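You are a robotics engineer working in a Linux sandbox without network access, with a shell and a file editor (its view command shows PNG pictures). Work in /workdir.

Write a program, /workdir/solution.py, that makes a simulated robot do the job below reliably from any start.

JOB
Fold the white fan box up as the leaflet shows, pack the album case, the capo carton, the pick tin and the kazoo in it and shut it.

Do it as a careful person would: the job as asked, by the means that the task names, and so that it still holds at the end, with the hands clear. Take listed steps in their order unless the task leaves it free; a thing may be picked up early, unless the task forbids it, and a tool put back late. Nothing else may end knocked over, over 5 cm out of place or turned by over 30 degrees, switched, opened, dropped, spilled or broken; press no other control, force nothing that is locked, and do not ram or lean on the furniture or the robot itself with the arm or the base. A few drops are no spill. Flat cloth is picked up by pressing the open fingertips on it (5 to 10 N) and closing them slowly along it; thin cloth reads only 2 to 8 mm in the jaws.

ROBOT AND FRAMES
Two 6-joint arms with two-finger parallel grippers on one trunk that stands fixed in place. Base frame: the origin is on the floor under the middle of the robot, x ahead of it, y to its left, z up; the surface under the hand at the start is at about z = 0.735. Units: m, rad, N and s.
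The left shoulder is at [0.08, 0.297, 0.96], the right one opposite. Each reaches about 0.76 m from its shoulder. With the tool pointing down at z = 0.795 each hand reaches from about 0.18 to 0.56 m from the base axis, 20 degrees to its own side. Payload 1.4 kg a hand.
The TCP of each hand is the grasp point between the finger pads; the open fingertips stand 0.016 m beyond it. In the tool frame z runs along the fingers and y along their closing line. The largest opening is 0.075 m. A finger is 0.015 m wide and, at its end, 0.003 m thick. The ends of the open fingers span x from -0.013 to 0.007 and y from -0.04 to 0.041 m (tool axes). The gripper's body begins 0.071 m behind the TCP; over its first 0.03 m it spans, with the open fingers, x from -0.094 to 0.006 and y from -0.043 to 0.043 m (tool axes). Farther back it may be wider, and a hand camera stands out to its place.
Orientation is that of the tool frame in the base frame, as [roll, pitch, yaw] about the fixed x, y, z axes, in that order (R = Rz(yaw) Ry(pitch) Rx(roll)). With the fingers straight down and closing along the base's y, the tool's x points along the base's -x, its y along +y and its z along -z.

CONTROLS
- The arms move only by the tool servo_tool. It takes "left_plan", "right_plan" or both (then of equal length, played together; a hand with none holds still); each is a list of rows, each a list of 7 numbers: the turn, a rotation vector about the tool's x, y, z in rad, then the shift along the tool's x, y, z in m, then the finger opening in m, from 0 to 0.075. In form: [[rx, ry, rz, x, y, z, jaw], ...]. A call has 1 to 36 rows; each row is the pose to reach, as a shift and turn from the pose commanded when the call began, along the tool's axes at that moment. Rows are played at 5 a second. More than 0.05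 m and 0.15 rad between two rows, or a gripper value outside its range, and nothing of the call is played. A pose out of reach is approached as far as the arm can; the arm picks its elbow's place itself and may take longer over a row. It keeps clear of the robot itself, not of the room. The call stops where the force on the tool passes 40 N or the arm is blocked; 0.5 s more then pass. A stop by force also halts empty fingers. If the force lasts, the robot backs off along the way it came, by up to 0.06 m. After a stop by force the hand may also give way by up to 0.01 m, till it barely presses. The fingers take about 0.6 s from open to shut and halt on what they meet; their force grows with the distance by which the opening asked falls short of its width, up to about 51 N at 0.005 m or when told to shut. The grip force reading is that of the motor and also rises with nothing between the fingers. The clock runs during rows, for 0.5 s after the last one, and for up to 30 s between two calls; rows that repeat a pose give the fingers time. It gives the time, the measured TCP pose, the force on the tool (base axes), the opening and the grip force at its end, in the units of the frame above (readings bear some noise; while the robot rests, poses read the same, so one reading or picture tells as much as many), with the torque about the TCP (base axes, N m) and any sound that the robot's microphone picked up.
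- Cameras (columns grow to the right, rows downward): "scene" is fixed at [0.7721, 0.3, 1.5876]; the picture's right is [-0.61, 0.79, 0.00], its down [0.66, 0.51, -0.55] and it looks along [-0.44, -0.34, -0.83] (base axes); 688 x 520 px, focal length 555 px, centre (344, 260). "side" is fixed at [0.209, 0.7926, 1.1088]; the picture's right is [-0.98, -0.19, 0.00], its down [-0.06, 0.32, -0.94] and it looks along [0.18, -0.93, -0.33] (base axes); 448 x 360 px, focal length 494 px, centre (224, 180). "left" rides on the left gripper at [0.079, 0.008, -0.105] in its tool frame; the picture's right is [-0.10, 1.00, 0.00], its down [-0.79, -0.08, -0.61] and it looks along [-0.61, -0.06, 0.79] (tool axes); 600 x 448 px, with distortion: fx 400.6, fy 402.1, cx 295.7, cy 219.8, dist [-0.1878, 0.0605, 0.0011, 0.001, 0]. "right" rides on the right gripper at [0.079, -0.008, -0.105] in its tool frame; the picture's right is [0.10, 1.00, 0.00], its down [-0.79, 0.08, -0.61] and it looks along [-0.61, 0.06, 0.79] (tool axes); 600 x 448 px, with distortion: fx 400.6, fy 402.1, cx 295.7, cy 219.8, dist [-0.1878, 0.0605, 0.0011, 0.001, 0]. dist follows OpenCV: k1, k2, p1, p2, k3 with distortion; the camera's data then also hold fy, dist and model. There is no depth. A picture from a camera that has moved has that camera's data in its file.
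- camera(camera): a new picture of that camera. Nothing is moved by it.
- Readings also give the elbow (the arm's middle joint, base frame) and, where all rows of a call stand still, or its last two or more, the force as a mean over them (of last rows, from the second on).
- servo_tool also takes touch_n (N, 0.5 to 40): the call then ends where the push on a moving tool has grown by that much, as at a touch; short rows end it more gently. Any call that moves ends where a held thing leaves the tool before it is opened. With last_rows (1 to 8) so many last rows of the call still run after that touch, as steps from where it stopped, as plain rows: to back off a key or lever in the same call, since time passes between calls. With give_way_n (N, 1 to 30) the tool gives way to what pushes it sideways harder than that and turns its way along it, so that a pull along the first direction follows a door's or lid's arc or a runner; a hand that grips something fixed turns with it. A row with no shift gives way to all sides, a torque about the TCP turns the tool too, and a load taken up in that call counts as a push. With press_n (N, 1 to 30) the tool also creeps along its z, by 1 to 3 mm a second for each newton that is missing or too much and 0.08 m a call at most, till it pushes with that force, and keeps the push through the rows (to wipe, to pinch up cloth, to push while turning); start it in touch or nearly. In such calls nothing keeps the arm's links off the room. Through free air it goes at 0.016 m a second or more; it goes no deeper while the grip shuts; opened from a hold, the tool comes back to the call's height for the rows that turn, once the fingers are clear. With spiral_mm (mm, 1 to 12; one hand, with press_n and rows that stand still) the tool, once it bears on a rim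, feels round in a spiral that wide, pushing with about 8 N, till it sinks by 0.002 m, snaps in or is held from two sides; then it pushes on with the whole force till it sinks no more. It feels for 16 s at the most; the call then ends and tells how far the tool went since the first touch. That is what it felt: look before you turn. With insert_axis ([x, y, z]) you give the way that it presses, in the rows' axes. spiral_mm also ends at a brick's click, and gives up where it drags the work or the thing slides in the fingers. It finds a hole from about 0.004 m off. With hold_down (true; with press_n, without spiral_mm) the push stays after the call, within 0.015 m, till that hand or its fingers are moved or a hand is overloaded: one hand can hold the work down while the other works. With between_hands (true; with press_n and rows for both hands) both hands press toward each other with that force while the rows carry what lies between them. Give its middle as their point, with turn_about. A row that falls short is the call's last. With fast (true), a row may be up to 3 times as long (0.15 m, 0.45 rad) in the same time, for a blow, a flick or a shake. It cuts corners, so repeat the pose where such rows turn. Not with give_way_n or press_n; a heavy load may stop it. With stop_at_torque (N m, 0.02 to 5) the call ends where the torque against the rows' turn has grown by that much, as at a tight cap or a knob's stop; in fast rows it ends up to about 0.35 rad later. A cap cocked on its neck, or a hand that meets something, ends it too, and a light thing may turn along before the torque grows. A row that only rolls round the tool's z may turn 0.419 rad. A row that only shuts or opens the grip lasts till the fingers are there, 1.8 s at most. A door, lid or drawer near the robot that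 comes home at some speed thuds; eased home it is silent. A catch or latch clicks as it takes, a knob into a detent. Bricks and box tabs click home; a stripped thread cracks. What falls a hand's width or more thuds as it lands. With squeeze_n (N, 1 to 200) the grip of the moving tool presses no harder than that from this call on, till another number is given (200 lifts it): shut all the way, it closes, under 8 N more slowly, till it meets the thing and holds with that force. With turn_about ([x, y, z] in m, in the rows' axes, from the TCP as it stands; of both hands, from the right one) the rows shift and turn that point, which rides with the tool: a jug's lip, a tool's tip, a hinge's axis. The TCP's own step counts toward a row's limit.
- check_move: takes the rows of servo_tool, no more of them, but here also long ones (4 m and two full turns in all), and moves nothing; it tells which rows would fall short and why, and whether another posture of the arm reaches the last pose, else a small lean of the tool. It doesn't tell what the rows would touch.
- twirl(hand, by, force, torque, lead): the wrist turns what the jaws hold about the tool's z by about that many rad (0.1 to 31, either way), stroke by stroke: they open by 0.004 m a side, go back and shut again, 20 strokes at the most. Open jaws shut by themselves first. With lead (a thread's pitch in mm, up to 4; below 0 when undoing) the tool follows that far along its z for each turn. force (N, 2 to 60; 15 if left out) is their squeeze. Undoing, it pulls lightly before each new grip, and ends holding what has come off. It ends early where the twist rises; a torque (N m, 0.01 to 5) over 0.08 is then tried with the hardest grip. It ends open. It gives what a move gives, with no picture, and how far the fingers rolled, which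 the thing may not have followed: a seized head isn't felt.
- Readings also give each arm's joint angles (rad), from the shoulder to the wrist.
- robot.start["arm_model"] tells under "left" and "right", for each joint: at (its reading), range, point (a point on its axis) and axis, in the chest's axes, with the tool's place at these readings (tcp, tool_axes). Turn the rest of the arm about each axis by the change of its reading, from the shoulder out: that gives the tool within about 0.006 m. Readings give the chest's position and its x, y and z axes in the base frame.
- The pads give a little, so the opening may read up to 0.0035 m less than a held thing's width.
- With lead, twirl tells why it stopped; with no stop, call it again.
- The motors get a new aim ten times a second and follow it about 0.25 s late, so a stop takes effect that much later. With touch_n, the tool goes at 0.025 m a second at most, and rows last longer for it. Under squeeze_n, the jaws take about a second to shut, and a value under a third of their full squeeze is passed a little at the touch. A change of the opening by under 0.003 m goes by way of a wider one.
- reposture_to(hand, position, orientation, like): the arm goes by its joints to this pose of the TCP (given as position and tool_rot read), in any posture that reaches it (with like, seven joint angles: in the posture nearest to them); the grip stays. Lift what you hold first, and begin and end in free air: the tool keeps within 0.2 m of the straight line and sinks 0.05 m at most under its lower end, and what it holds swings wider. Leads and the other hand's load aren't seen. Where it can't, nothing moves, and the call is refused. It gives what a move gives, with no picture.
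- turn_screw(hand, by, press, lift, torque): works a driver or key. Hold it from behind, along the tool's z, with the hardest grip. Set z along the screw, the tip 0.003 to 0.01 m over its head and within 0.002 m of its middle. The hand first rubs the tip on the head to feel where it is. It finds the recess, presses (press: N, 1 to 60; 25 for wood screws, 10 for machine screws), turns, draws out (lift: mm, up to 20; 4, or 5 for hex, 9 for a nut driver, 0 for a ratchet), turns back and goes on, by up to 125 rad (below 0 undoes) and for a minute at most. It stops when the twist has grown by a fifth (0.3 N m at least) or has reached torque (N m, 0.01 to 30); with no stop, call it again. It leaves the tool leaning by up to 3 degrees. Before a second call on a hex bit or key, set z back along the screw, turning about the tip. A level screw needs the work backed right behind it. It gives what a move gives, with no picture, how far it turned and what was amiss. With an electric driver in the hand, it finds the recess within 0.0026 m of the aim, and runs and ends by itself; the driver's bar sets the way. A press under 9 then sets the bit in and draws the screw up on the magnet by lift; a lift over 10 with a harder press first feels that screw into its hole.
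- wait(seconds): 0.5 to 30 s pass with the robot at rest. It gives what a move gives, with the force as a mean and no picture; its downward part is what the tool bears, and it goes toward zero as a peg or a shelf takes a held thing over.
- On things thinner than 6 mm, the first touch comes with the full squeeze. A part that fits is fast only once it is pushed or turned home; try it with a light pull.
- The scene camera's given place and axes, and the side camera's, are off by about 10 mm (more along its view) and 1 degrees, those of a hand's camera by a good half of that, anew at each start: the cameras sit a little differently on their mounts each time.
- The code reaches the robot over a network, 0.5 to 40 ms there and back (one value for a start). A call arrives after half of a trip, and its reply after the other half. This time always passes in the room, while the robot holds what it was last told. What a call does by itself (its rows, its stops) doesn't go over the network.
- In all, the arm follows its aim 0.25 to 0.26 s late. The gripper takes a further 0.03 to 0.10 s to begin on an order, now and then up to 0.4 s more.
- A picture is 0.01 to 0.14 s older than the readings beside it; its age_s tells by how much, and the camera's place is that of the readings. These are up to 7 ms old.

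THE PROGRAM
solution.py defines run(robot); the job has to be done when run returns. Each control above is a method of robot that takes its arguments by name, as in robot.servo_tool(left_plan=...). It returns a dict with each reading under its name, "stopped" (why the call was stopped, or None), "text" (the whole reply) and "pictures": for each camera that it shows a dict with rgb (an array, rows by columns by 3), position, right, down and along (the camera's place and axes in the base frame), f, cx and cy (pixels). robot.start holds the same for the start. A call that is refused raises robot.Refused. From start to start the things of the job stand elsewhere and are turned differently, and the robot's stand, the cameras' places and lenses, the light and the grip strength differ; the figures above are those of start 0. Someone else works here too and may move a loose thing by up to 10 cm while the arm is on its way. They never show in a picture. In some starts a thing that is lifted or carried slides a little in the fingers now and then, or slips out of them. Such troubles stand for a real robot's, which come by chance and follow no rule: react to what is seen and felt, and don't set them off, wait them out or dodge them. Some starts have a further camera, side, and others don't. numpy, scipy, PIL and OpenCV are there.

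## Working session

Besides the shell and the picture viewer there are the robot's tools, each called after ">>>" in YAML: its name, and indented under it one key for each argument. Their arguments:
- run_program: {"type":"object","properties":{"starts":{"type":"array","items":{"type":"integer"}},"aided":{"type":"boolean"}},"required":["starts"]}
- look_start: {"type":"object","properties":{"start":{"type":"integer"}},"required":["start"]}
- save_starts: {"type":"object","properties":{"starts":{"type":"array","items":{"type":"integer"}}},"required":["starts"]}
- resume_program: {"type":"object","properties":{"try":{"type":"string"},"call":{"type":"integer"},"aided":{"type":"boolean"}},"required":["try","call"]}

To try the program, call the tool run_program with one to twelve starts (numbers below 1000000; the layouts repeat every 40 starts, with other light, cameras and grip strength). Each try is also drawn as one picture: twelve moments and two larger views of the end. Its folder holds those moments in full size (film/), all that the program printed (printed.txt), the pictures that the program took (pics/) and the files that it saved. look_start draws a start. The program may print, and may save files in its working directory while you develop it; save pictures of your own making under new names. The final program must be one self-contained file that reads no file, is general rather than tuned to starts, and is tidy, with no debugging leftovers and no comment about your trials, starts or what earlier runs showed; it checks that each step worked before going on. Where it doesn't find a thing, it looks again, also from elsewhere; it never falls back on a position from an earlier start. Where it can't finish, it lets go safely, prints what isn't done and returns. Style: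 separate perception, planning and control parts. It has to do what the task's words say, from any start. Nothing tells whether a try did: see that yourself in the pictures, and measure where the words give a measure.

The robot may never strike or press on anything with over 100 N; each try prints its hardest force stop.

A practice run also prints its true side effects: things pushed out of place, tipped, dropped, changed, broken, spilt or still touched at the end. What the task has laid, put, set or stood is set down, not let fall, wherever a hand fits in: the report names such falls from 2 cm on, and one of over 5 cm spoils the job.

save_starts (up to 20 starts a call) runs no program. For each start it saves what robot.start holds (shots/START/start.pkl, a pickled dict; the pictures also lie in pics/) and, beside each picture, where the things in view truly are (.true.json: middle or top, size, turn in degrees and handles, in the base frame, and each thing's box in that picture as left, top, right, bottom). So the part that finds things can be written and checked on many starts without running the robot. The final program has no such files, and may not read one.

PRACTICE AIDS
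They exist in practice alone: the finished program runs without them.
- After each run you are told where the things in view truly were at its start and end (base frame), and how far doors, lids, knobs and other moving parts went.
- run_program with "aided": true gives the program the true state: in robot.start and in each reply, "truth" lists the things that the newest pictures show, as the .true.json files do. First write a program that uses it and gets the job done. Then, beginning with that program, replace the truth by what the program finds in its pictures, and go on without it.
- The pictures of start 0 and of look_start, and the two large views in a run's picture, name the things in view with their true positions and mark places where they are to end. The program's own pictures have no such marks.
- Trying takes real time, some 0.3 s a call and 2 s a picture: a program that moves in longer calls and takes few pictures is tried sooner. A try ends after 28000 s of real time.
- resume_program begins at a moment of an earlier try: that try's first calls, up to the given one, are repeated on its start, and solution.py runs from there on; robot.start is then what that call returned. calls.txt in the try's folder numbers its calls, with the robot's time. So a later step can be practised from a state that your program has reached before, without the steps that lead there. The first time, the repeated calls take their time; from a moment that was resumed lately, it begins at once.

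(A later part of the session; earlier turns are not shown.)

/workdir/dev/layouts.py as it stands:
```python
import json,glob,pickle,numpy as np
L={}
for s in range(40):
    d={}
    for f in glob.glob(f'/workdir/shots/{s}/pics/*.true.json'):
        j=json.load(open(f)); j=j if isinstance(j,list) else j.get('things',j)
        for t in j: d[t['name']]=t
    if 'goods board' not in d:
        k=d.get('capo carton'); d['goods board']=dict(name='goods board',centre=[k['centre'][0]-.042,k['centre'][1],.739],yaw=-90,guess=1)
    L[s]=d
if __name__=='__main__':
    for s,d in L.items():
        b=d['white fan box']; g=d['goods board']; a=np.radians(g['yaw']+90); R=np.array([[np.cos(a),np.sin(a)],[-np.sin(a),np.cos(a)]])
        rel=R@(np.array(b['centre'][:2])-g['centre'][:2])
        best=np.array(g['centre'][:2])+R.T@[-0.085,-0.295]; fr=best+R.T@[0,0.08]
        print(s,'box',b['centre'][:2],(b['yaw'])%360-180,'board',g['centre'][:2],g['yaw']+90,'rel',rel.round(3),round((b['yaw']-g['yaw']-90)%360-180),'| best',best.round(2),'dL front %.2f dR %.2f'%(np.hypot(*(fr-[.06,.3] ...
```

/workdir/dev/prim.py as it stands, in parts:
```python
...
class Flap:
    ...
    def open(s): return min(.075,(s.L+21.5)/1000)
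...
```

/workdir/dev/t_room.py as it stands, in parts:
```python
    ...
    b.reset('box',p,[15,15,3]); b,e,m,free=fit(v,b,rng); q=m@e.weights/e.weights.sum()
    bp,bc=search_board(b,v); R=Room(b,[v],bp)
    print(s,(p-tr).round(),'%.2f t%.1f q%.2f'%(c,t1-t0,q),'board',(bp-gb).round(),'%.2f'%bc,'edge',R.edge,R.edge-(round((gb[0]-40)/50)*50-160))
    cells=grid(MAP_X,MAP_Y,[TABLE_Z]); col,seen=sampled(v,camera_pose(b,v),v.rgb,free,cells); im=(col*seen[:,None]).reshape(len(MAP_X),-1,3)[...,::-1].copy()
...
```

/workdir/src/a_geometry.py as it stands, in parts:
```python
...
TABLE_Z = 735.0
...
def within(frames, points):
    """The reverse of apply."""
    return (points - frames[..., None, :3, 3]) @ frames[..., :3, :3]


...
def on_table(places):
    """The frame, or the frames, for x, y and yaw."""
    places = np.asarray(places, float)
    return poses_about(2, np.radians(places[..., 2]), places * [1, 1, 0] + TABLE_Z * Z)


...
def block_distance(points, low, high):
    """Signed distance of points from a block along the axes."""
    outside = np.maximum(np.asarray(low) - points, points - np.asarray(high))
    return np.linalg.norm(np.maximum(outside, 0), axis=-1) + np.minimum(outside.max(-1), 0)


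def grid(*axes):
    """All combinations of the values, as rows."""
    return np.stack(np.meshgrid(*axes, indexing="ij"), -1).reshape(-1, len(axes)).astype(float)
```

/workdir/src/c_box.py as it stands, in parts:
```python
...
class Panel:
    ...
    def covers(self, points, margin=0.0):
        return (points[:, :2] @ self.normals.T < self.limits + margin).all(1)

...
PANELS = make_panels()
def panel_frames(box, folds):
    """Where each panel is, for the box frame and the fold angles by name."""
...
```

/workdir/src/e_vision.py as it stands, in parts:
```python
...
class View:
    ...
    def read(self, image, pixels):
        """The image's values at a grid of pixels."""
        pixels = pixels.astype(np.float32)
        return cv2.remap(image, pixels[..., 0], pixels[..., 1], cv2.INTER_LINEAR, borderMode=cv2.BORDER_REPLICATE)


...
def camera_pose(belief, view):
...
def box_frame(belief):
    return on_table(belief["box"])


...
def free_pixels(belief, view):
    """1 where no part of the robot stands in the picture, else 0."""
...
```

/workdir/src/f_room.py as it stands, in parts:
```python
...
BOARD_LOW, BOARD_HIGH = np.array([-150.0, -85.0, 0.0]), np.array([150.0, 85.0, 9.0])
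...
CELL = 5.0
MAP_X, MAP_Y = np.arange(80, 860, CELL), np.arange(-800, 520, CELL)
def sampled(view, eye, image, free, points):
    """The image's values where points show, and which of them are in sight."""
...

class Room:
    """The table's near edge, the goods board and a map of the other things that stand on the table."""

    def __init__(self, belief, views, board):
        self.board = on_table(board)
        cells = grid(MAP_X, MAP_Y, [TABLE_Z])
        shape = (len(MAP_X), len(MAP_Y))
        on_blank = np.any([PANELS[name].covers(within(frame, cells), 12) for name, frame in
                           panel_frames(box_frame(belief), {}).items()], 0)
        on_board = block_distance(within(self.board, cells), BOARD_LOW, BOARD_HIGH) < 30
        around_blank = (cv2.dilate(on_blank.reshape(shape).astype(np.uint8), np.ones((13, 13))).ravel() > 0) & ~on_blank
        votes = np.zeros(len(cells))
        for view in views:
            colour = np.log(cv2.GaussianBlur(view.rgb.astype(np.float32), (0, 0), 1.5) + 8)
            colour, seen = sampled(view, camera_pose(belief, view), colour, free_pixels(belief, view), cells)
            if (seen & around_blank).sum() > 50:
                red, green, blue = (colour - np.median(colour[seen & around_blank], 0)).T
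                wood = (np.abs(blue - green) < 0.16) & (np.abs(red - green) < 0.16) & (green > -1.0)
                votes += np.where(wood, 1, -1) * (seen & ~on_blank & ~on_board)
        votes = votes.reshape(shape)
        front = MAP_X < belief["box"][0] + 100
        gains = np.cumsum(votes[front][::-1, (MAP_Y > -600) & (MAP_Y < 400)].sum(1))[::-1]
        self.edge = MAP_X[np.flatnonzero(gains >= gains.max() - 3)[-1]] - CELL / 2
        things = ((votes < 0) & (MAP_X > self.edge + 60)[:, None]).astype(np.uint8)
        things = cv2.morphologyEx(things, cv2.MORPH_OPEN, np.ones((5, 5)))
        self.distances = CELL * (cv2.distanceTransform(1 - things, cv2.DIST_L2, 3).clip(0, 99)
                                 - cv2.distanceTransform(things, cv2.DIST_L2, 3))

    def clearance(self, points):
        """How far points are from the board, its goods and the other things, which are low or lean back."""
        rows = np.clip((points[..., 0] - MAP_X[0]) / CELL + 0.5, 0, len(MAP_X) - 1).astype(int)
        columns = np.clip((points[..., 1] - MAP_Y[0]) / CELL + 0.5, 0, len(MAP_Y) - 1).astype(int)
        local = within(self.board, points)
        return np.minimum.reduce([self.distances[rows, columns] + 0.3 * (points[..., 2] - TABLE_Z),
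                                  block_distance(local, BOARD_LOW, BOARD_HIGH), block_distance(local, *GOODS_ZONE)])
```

View /workdir/dev/v/a.png

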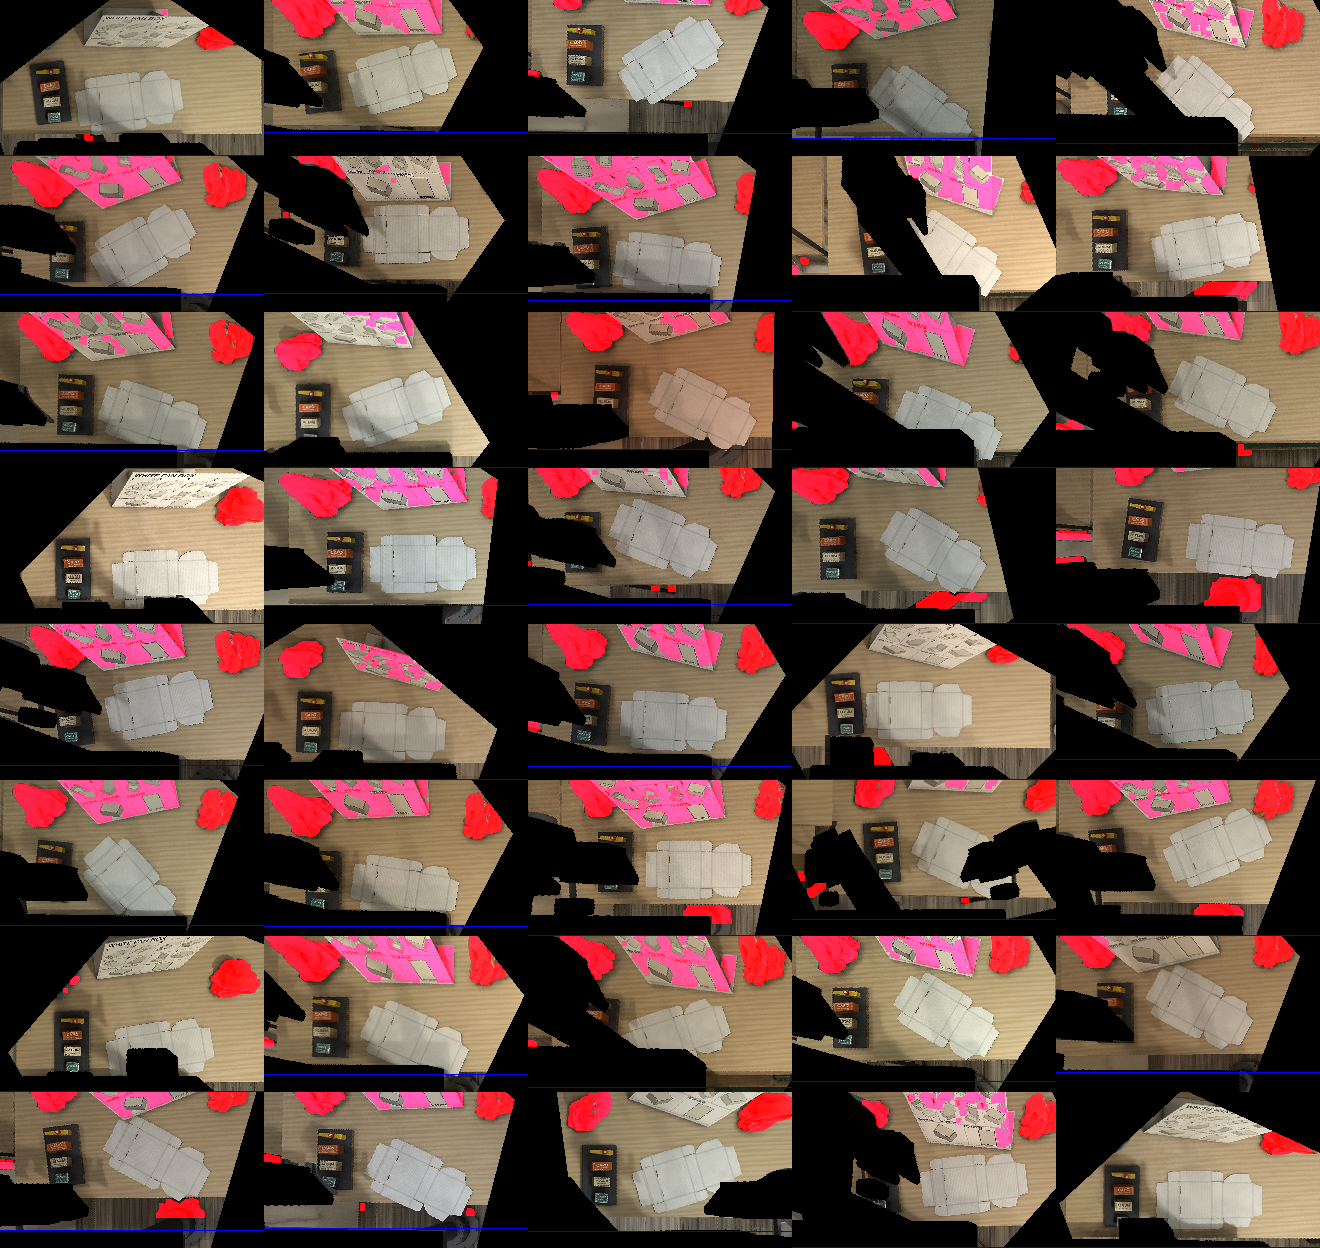

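```bash
cd /workdir; python - <<'E'
p='src/f_room.py'; s=open(p).read()
a=s.index('    def __init__(self, belief, views, board):'); b=s.index('    def clearance')
s=s[:a]+'''    def __init__(self, belief, views, board):
        self.board = on_table(board)
        cells = grid(MAP_X, MAP_Y, [TABLE_Z]).reshape(len(MAP_X), len(MAP_Y), 3)
        blank = np.any([PANELS[name].covers(within(frame, cells)) for name, frame in
                        panel_frames(box_frame(belief), {}).items()], 0)
        known = grown(blank, 15) | (block_distance(within(self.board, cells), BOARD_LOW, BOARD_HIGH) < 35)
        beside_blank = grown(blank, 60) & ~known
        votes, steps, sights = np.zeros(blank.shape), np.zeros(len(MAP_X)), np.zeros(len(MAP_X))
        for view in views:
            colour = np.log(cv2.GaussianBlur(view.rgb.astype(np.float32), (0, 0), 1.2) + 8)
            colour, seen = sampled(view, camera_pose(belief, view), colour, free_pixels(belief, view), cells)
            if min((seen & beside_blank).sum(), (seen & blank).sum()) < 50:
                continue
            warmth = colour[..., 0] - colour[..., 2]
            wood, card = np.median(warmth[seen & beside_blank]), np.median(warmth[seen & blank])
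            seen &= ~known
            votes += np.where(np.abs((warmth - wood) / (wood - card) - 0.25) < 0.55, 1, -1) * seen
            across = seen[3:] & seen[:-3] & (MAP_Y < 400)
            steps[2:-1] += (np.clip(colour[3:, :, 0] - colour[:-3, :, 0], -0.3, 0.3) / 0.3 * across).sum(1)
            sights[2:-1] += across.sum(1)
        # The floor is darker than the table. Where that step is hidden, the table counts only as far as it is seen.
        steps = steps / (sights + 20) * (MAP_X < board[0] + BOARD_LOW[0] + 10)
        self.edge = MAP_X[steps.argmax() if steps.max() > 0.35 else (sights > 20).argmax()] - CELL / 2
        things = ((votes < 0) & (MAP_X > self.edge + 100)[:, None]).astype(np.uint8)
        things = cv2.morphologyEx(things, cv2.MORPH_CLOSE, np.ones((3, 3)))
        things = cv2.morphologyEx(things, cv2.MORPH_OPEN, np.ones((7, 7)))
        self.distances = CELL * (cv2.distanceTransform(1 - things, cv2.DIST_L2, 3).clip(0, 99)
                                 - cv2.distanceTransform(things, cv2.DIST_L2, 3))

'''+s[b:]
s=s.replace('class Room:','''def grown(cells, distance):
    size = 2 * int(distance / CELL) + 1
    return cv2.dilate(cells.astype(np.uint8), np.ones((size, size))) > 0


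class Room:''')
open(p,'w').write(s)
p='src/c_box.py'; s=open(p).read()
s=s.replace('(points[:, :2] @ self.normals.T < self.limits + margin).all(1)','(points[..., :2] @ self.normals.T < self.limits + margin).all(-1)')
open(p,'w').write(s)
p='dev/t_room.py'; s=open(p).read()
s=s.replace("""print(s,(p-tr).round(),'%.2f t%.1f q%.2f'%(c,t1-t0,q),'board',(bp-gb).round(),'%.2f'%bc,'edge',R.edge,R.edge-(round((gb[0]-40)/50)*50-160))""","""print(s,R.edge,round(R.edge-(round((gb[0]-40)/50)*50-160)-(b['box']-tr)[0]),end=' | ')""").replace("R=Room(b,[v],bp)","R=Room(b,[v],gb+(b['box']-tr))")
open(p,'w').write(s)
E
cd dev; python t_room.py
```

```text
0 197.5 2 | 1 232.5 -7 | 2 197.5 -173 | 3 192.5 7 | 4 137.5 -58 | 5 167.5 -12 | 6 242.5 -11 | 7 132.5 -15 | 8 182.5 -12 | 9 227.5 -11 | 10 97.5 -89 | 11 137.5 -9 | 12 232.5 -8 | 13 162.5 -11 | 14 197.5 -24 | 15 147.5 -7 | 16 172.5 -13 | 17 277.5 -10 | 18 242.5 -8 | 19 327.5 -12 | 20 177.5 -17 | 21 157.5 -13 | 22 182.5 -18 | 23 242.5 -9 | 24 237.5 55 | 25 207.5 12 | 26 137.5 -7 | 27 237.5 -7 | 28 277.5 -11 | 29 242.5 -7 | 30 132.5 0 | 31 172.5 -23 | 32 167.5 -23 | 33 232.5 -16 | 34 262.5 -13 | 35 327.5 -11 | 36 297.5 -12 | 37 227.5 -13 | 38 187.5 -10 | 39 127.5 -10 | 
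```

View /workdir/dev/v/a.png

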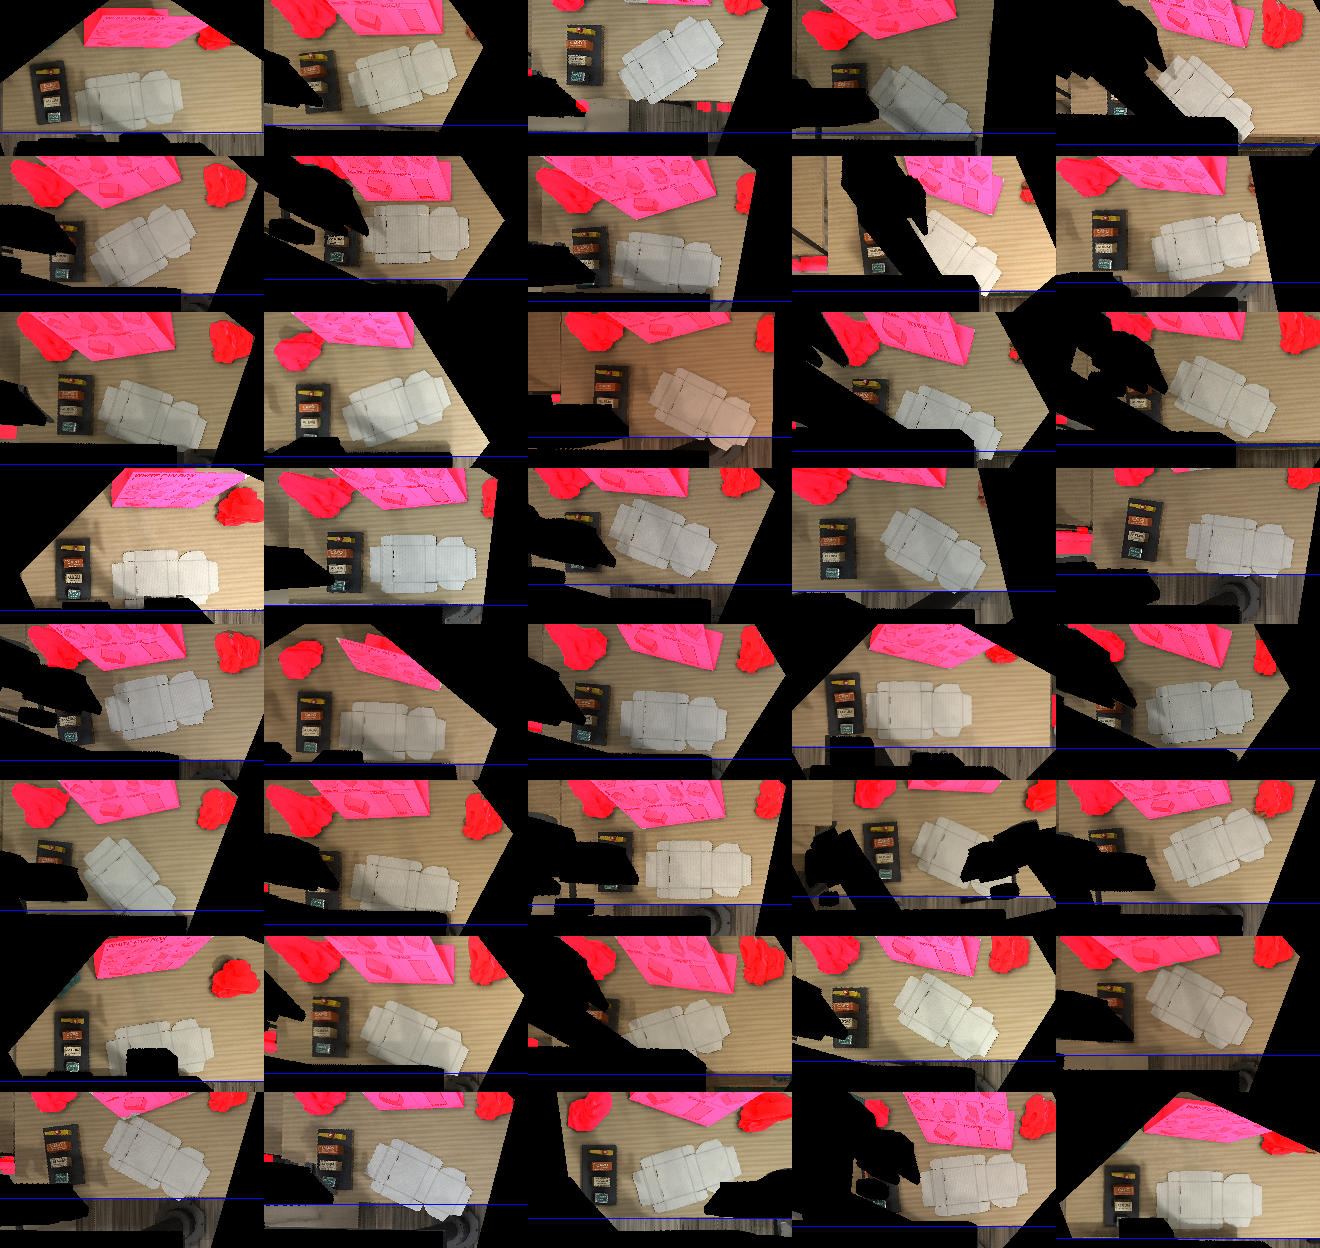

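```bash
cd /workdir; python - <<'E'
p='src/f_room.py'; s=open(p).read()
a=s.index('        # The floor is darker'); b=s.index('        things = ((votes')
s=s[:a]+'''        # The floor is darker than the table. Where that step doesn't show, the table counts only up to the board.
        board_end = board[0] + BOARD_LOW[0]
        steps = steps / (sights + 20) * (MAP_X < board_end - 20) * (MAP_X > board_end - 100)
        self.edge = MAP_X[steps.argmax()] if steps.max() > 0.25 else board_end - 30
'''+s[b:]
open(p,'w').write(s)
E
for n in 034 035 036 037 038; do echo == $n; cat runs/${n}_start0/printed.txt | cut -c1-200 | head -40; done; grep -v '^import\|^sys\|^from' runs/036_start0/solution.py
```

```text
== 034
  carry w 0.0022
  carried [ 392.2 -120.6  735. ] -7.55979365522153
box [0.389, -0.12, 0.737] y174.0 t0 | LS=78 RBE=0 RS=1
  squeeze: w=67.2 gf=13.7 A[-21.7  -0.8   2.6] B[45.4 -0.   1.1] f=[ 7.8  0.  19.2] 1.3
  top: w=51.3 gf=0.0 A[-10.3  -0.2   2.7] B[36.1  0.5 24.5] f=[ 3.   0.5 15.1] 11.8
box [0.395, -0.12, 0.736] y173.0 t0 | LS=77 RBE=0 RLW=1 RS=12
  grip: w=57.2 gf=6.0 A[-5.4  4.3  3.1] B[51.8  4.4  1.6] f=[ 5.3  0.2 15. ] 12.0
  top: w=47.8 gf=10.3 A[0.1 5.4 4. ] B[36.4  5.5 35.1] f=[ 2.9  2.  11.4] 52.1
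box [0.398, -0.119, 0.737] y173.0 t0 | LS=77 RBE=0 RLW=1 RS=26
  grip: w=52.7 gf=6.8 A[-4.7  2.9  3.3] B[47.9  3.   2. ] f=[ 1.8  0.  12.5] 26.3
  top: w=44.0 gf=7.1 A[-0.9  4.4  3. ] B[32.6  4.5 31.5] f=[ 3.4  2.2 12.1] 69.7
box [0.399, -0.119, 0.736] y172.0 t0 | LS=77 RBE=0 RLW=0 RS=37
  grip: w=47.0 gf=3.9 A[-6.2  3.3  3.4] B[40.7  3.3  2.3] f=[ 3.1  1.4 15.5] 37.5
  lean: w=21.9 gf=2.6 A[-1.8  3.   3.6] B[19.5  3.2  8.5] f=[ 1.1  1.7 13.7] 80.4
  pinch: w=2.4 gf=31.2 A[2.7 2.7 3.1] B[4.9 2.7 3.8] f=[ 2.7 -0.6  7.4] 107.9
  over: w=3.0 gf=35.5 A[-8.4  3.2 13.5] B[-6.3  3.2 15.7] f=[5.4 1.6 9.9] 127.8
  held: w=2.7 gf=34.4 A[-9.6  2.8 10.9] B[-7.7  2.8 12.8] f=[3.4 0.2 8.5] 129.0
box [0.4, -0.118, 0.737] y173.0 t0 | LS=76 L=0 RBE=-1 RLW=0 RS=76
MARK near call 63
== 035
  tip [-96.7 -85.8  49.8] [-79.3 -46.9  43.8] box [0.399, -0.114, 0.736] y172.0 t0 | LS=76 RBE=29 RLW=0 RS=94
  tip [ 73.7 -60.   45.2] [ 74.7 -50.4  45.9] box [0.403, -0.116, 0.737] y173.0 t0 | LBE=146 LLW=1 LS=76 L=1 RBE=12 RLW=0 RS=76
  ! right hand out of reach, approached as far as the arm can: row 17 (row 17: the arm would meet the other arm; short by 0.007 m and 0.0 rad)
EXC RuntimeError('short') ['run:11', 'ear:110', 'move:140', 'rows:33']
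== 036
  ear -1 -1 [0.008, 45.0, -20.0, -20.0, 0.597, 0.026]
  tip [-79.9 -42.5  36.2] [-79.4 -40.4  39.4] box [0.418, -0.118, 0.737] y178.0 t0 | FW=-1 IW=1 LS=76 RBE=1 RLW=0 RS=68
  ear 1 -1 [0.012, -45.0, 0.0, 20.0, 0.173, 0.025]
  tip [ 75.4 -45.5  36.7] [ 77.4 -41.7  40.3] box [0.414, -0.119, 0.737] y177.0 t0 | LBE=157 LLW=1 LS=67 RBE=1 RLW=0 RS=68
  ear 1 1 [0.004, -15.0, 10.0, 20.0, 0.941, 0.018]
  tip [69.6 55.7 50. ] [67.1 48.2 44.9] box [0.414, -0.119, 0.737] y177.0 t0 | LBE=93 LFE=143 LLW=1 LS=79 RBE=1 RLW=0 RS=68
  ear -1 1 [0.01, 90.0, 20.0, 20.0, 0.363, 0.025]
  tip [-68.9  54.3  47.2] [-71.7  45.3  42.9] box [0.414, -0.119, 0.737] y177.0 t0 | FW=-0 LBE=93 LFE=84 LLW=1 LS=78 RBE=1 RFE=145 RLW=0 RS=80
box [0.414, -0.119, 0.737] y177.0 t0 | LBE=93 LFE=84 LLW=1 LS=78 RBE=1 RFE=85 RLW=0 RS=71
MARK ears call 84
== 037
  tip [-65.3 -54.7  40.6] [-64.5 -50.2  41.5] box [0.415, -0.119, 0.737] y177.0 t0 | LBE=93 LFE=84 LLW=1 LS=78 RBE=140 RFE=85 RLW=0 RS=76
box [0.415, -0.119, 0.737] y177.0 t0 | LBE=93 LFE=84 LLW=1 LS=78 RBE=82 RFE=85 RLW=0 RS=69
MARK held call 91
[ 0.3  0.  -1. ]
  edge: w=40.8 A[ -3.  150.6   4.6] B[ -3.  191.4   2.7] f=[-3.   8.6  2.8] box [0.419, -0.12, 0.736] y178.0 t0 | LBE=85 LFE=84 LLW=1 LS=89 RBE=82 RFE=85 RLW=0 RS=69
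  lift: w=41.0 A[ -2.9 149.6  21.2] B[ -3.  190.5  19.4] f=[-0.5  7.  -0.6] box [0.419, -0.12, 0.736] y178.0 t0 | FW=4 IW=3 LBE=85 LFE=84 LLW=1 LS=89 RBE=82 RFE=85 RLW=0 RS=69 WT=4
  lift: w=40.5 A[-3.1 98.6 65.7] B[ -1.9 138.6  59.3] f=[-1.8  0.8 -0.5] box [0.419, -0.12, 0.736] y178.0 t0 | LBE=85 LFE=84 LLW=1 LS=89 RBE=82 RFE=85 RLW=0 RS=69
  lift: w=40.5 A[-3.9 79.9 90.1] B[ -3.5 120.2  85.3] f=[-2.2  1.9 -0.3] box [0.419, -0.12, 0.736] y178.0 t0 | LBE=85 LFE=84 LLW=1 LS=89 RBE=82 RFE=85 RLW=0 RS=69
  lift: w=40.5 A[ -5.9  32.1 102.3] B[-5.7 72.5 99.4] f=[-3.6  3.7 -0.2] box [0.419, -0.12, 0.736] y178.0 t0 | LBE=85 LFE=84 LLW=1 LS=89 RBE=82 RFE=85 RLW=0 RS=69
box [0.419, -0.12, 0.736] y178.0 t0 | LBE=84 LFE=84 LLW=1 LS=89 RBE=82 RFE=85 RLW=0 RS=69
MARK lifted call 99
== 038
0.0022 box 423,-116 y-2 t0 | LBE=84 LFE=84 LS=78 RBE=82 RFE=85 RS=82
MARK held call 102
  rolled: w=2.7 A[ 15.  209.   49.1] B[ 15.  211.2  47.5] f=[ 0.2  0.1 -0.1] box 426,-119 y-2 t13 | RS=86
  edge: w=2.7 A[ 16.1 184.8   5.5] B[ 16.1 187.    4. ] f=[-1.   1.9  0.4] box 425,-122 y-2 t13 | 
  down: w=2.4 A[ 14.1 173.8  18.8] B[ 14.1 175.8  17.4] f=[ 0.2  0.8 -1.7] box 414,-133 y-4 t0 | FW=9 IW=4 WT=5
  60: w=2.7 A[ 13.1 129.9  81.5] B[ 13.1 132.1  79.9] f=[-2.5  3.3 -0.6] box 414,-133 y-4 t0 | FW=46 IW=8 WT=9
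MARK scooped call 107
  90: w=40.0 A[ 10.8  76.2 101.2] B[ 11.2 111.1  81.7] f=[-2.1  2.7  0.7] box 414,-133 y-4 t0 | FW=80 LFE=87 RFE=88
  roll45: w=39.7 A[ 8.4 47.6 84.9] B[ 8.5 85.3 72.6] f=[-3.3  5.5  3.7] box 414,-133 y-4 t0 | FW=91 IW=13 LFE=95 RFE=102 WT=23
  roll90: w=40.0 A[ 8.7 36.5 65.6] B[ 8.9 76.3 61.6] f=[-2.7  2.8  7.6] box 414,-133 y-4 t0 | IW=66 RFE=99 WT=21
  roll135: w=40.2 A[11.3 40.1 60.4] B[11.8 80.3 58.7] f=[-2.9 -0.6 10.8] box 414,-133 y-4 t0 | IW=75 LS=80 RFE=94
  shut: w=16.5 A[12.  53.7 57.4] B[12.2 70.2 56.4] f=[-1.  -0.4 13.5] box 415,-132 y-4 t0 | FW=90 IW=97 LFE=91 LS=81 RFE=90 WT=18
  press: w=12.4 A[12.2 56.2 57.1] B[12.4 68.6 56.2] f=[-3.1  1.9 18. ] box 415,-132 y-4 t0 | IW=109 WT=12
box 415,-132 y-4 t0 | 
MARK rolled call 115
@guarded
def run(robot,G):
    g=Rig2(robot,'/workdir/runs/034_start0/near.pkl'); G.append(g); B=g.mem['B']
    R=ori(-20,35,-80); c=fp(-.003,.003)
    g.move(right=[at(B,[-60,-100,110],ori(0))],left=[dict(M=at(B,[-20,180,110],R,c),jaw=.002)])
    g.move(left=[at(B,[-20,180,10],R,c),dict(M=at(B,[-20,180,2],R,c),F=[0,0,-10],at=c)])
    for s,e in((-1,-1),(1,-1),(1,1),(-1,1)):
        g.cam('scene'); B=g.box(); ear(g,B,s,e,earori(B,s,e,g.des['left']))
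    g.move(right=[at(B,[-30,-130,110],ori(30))])
    g.cam('scene','left'); print(g.angles())
    g.mem['B']=g.box(); g.mark('ears')
```

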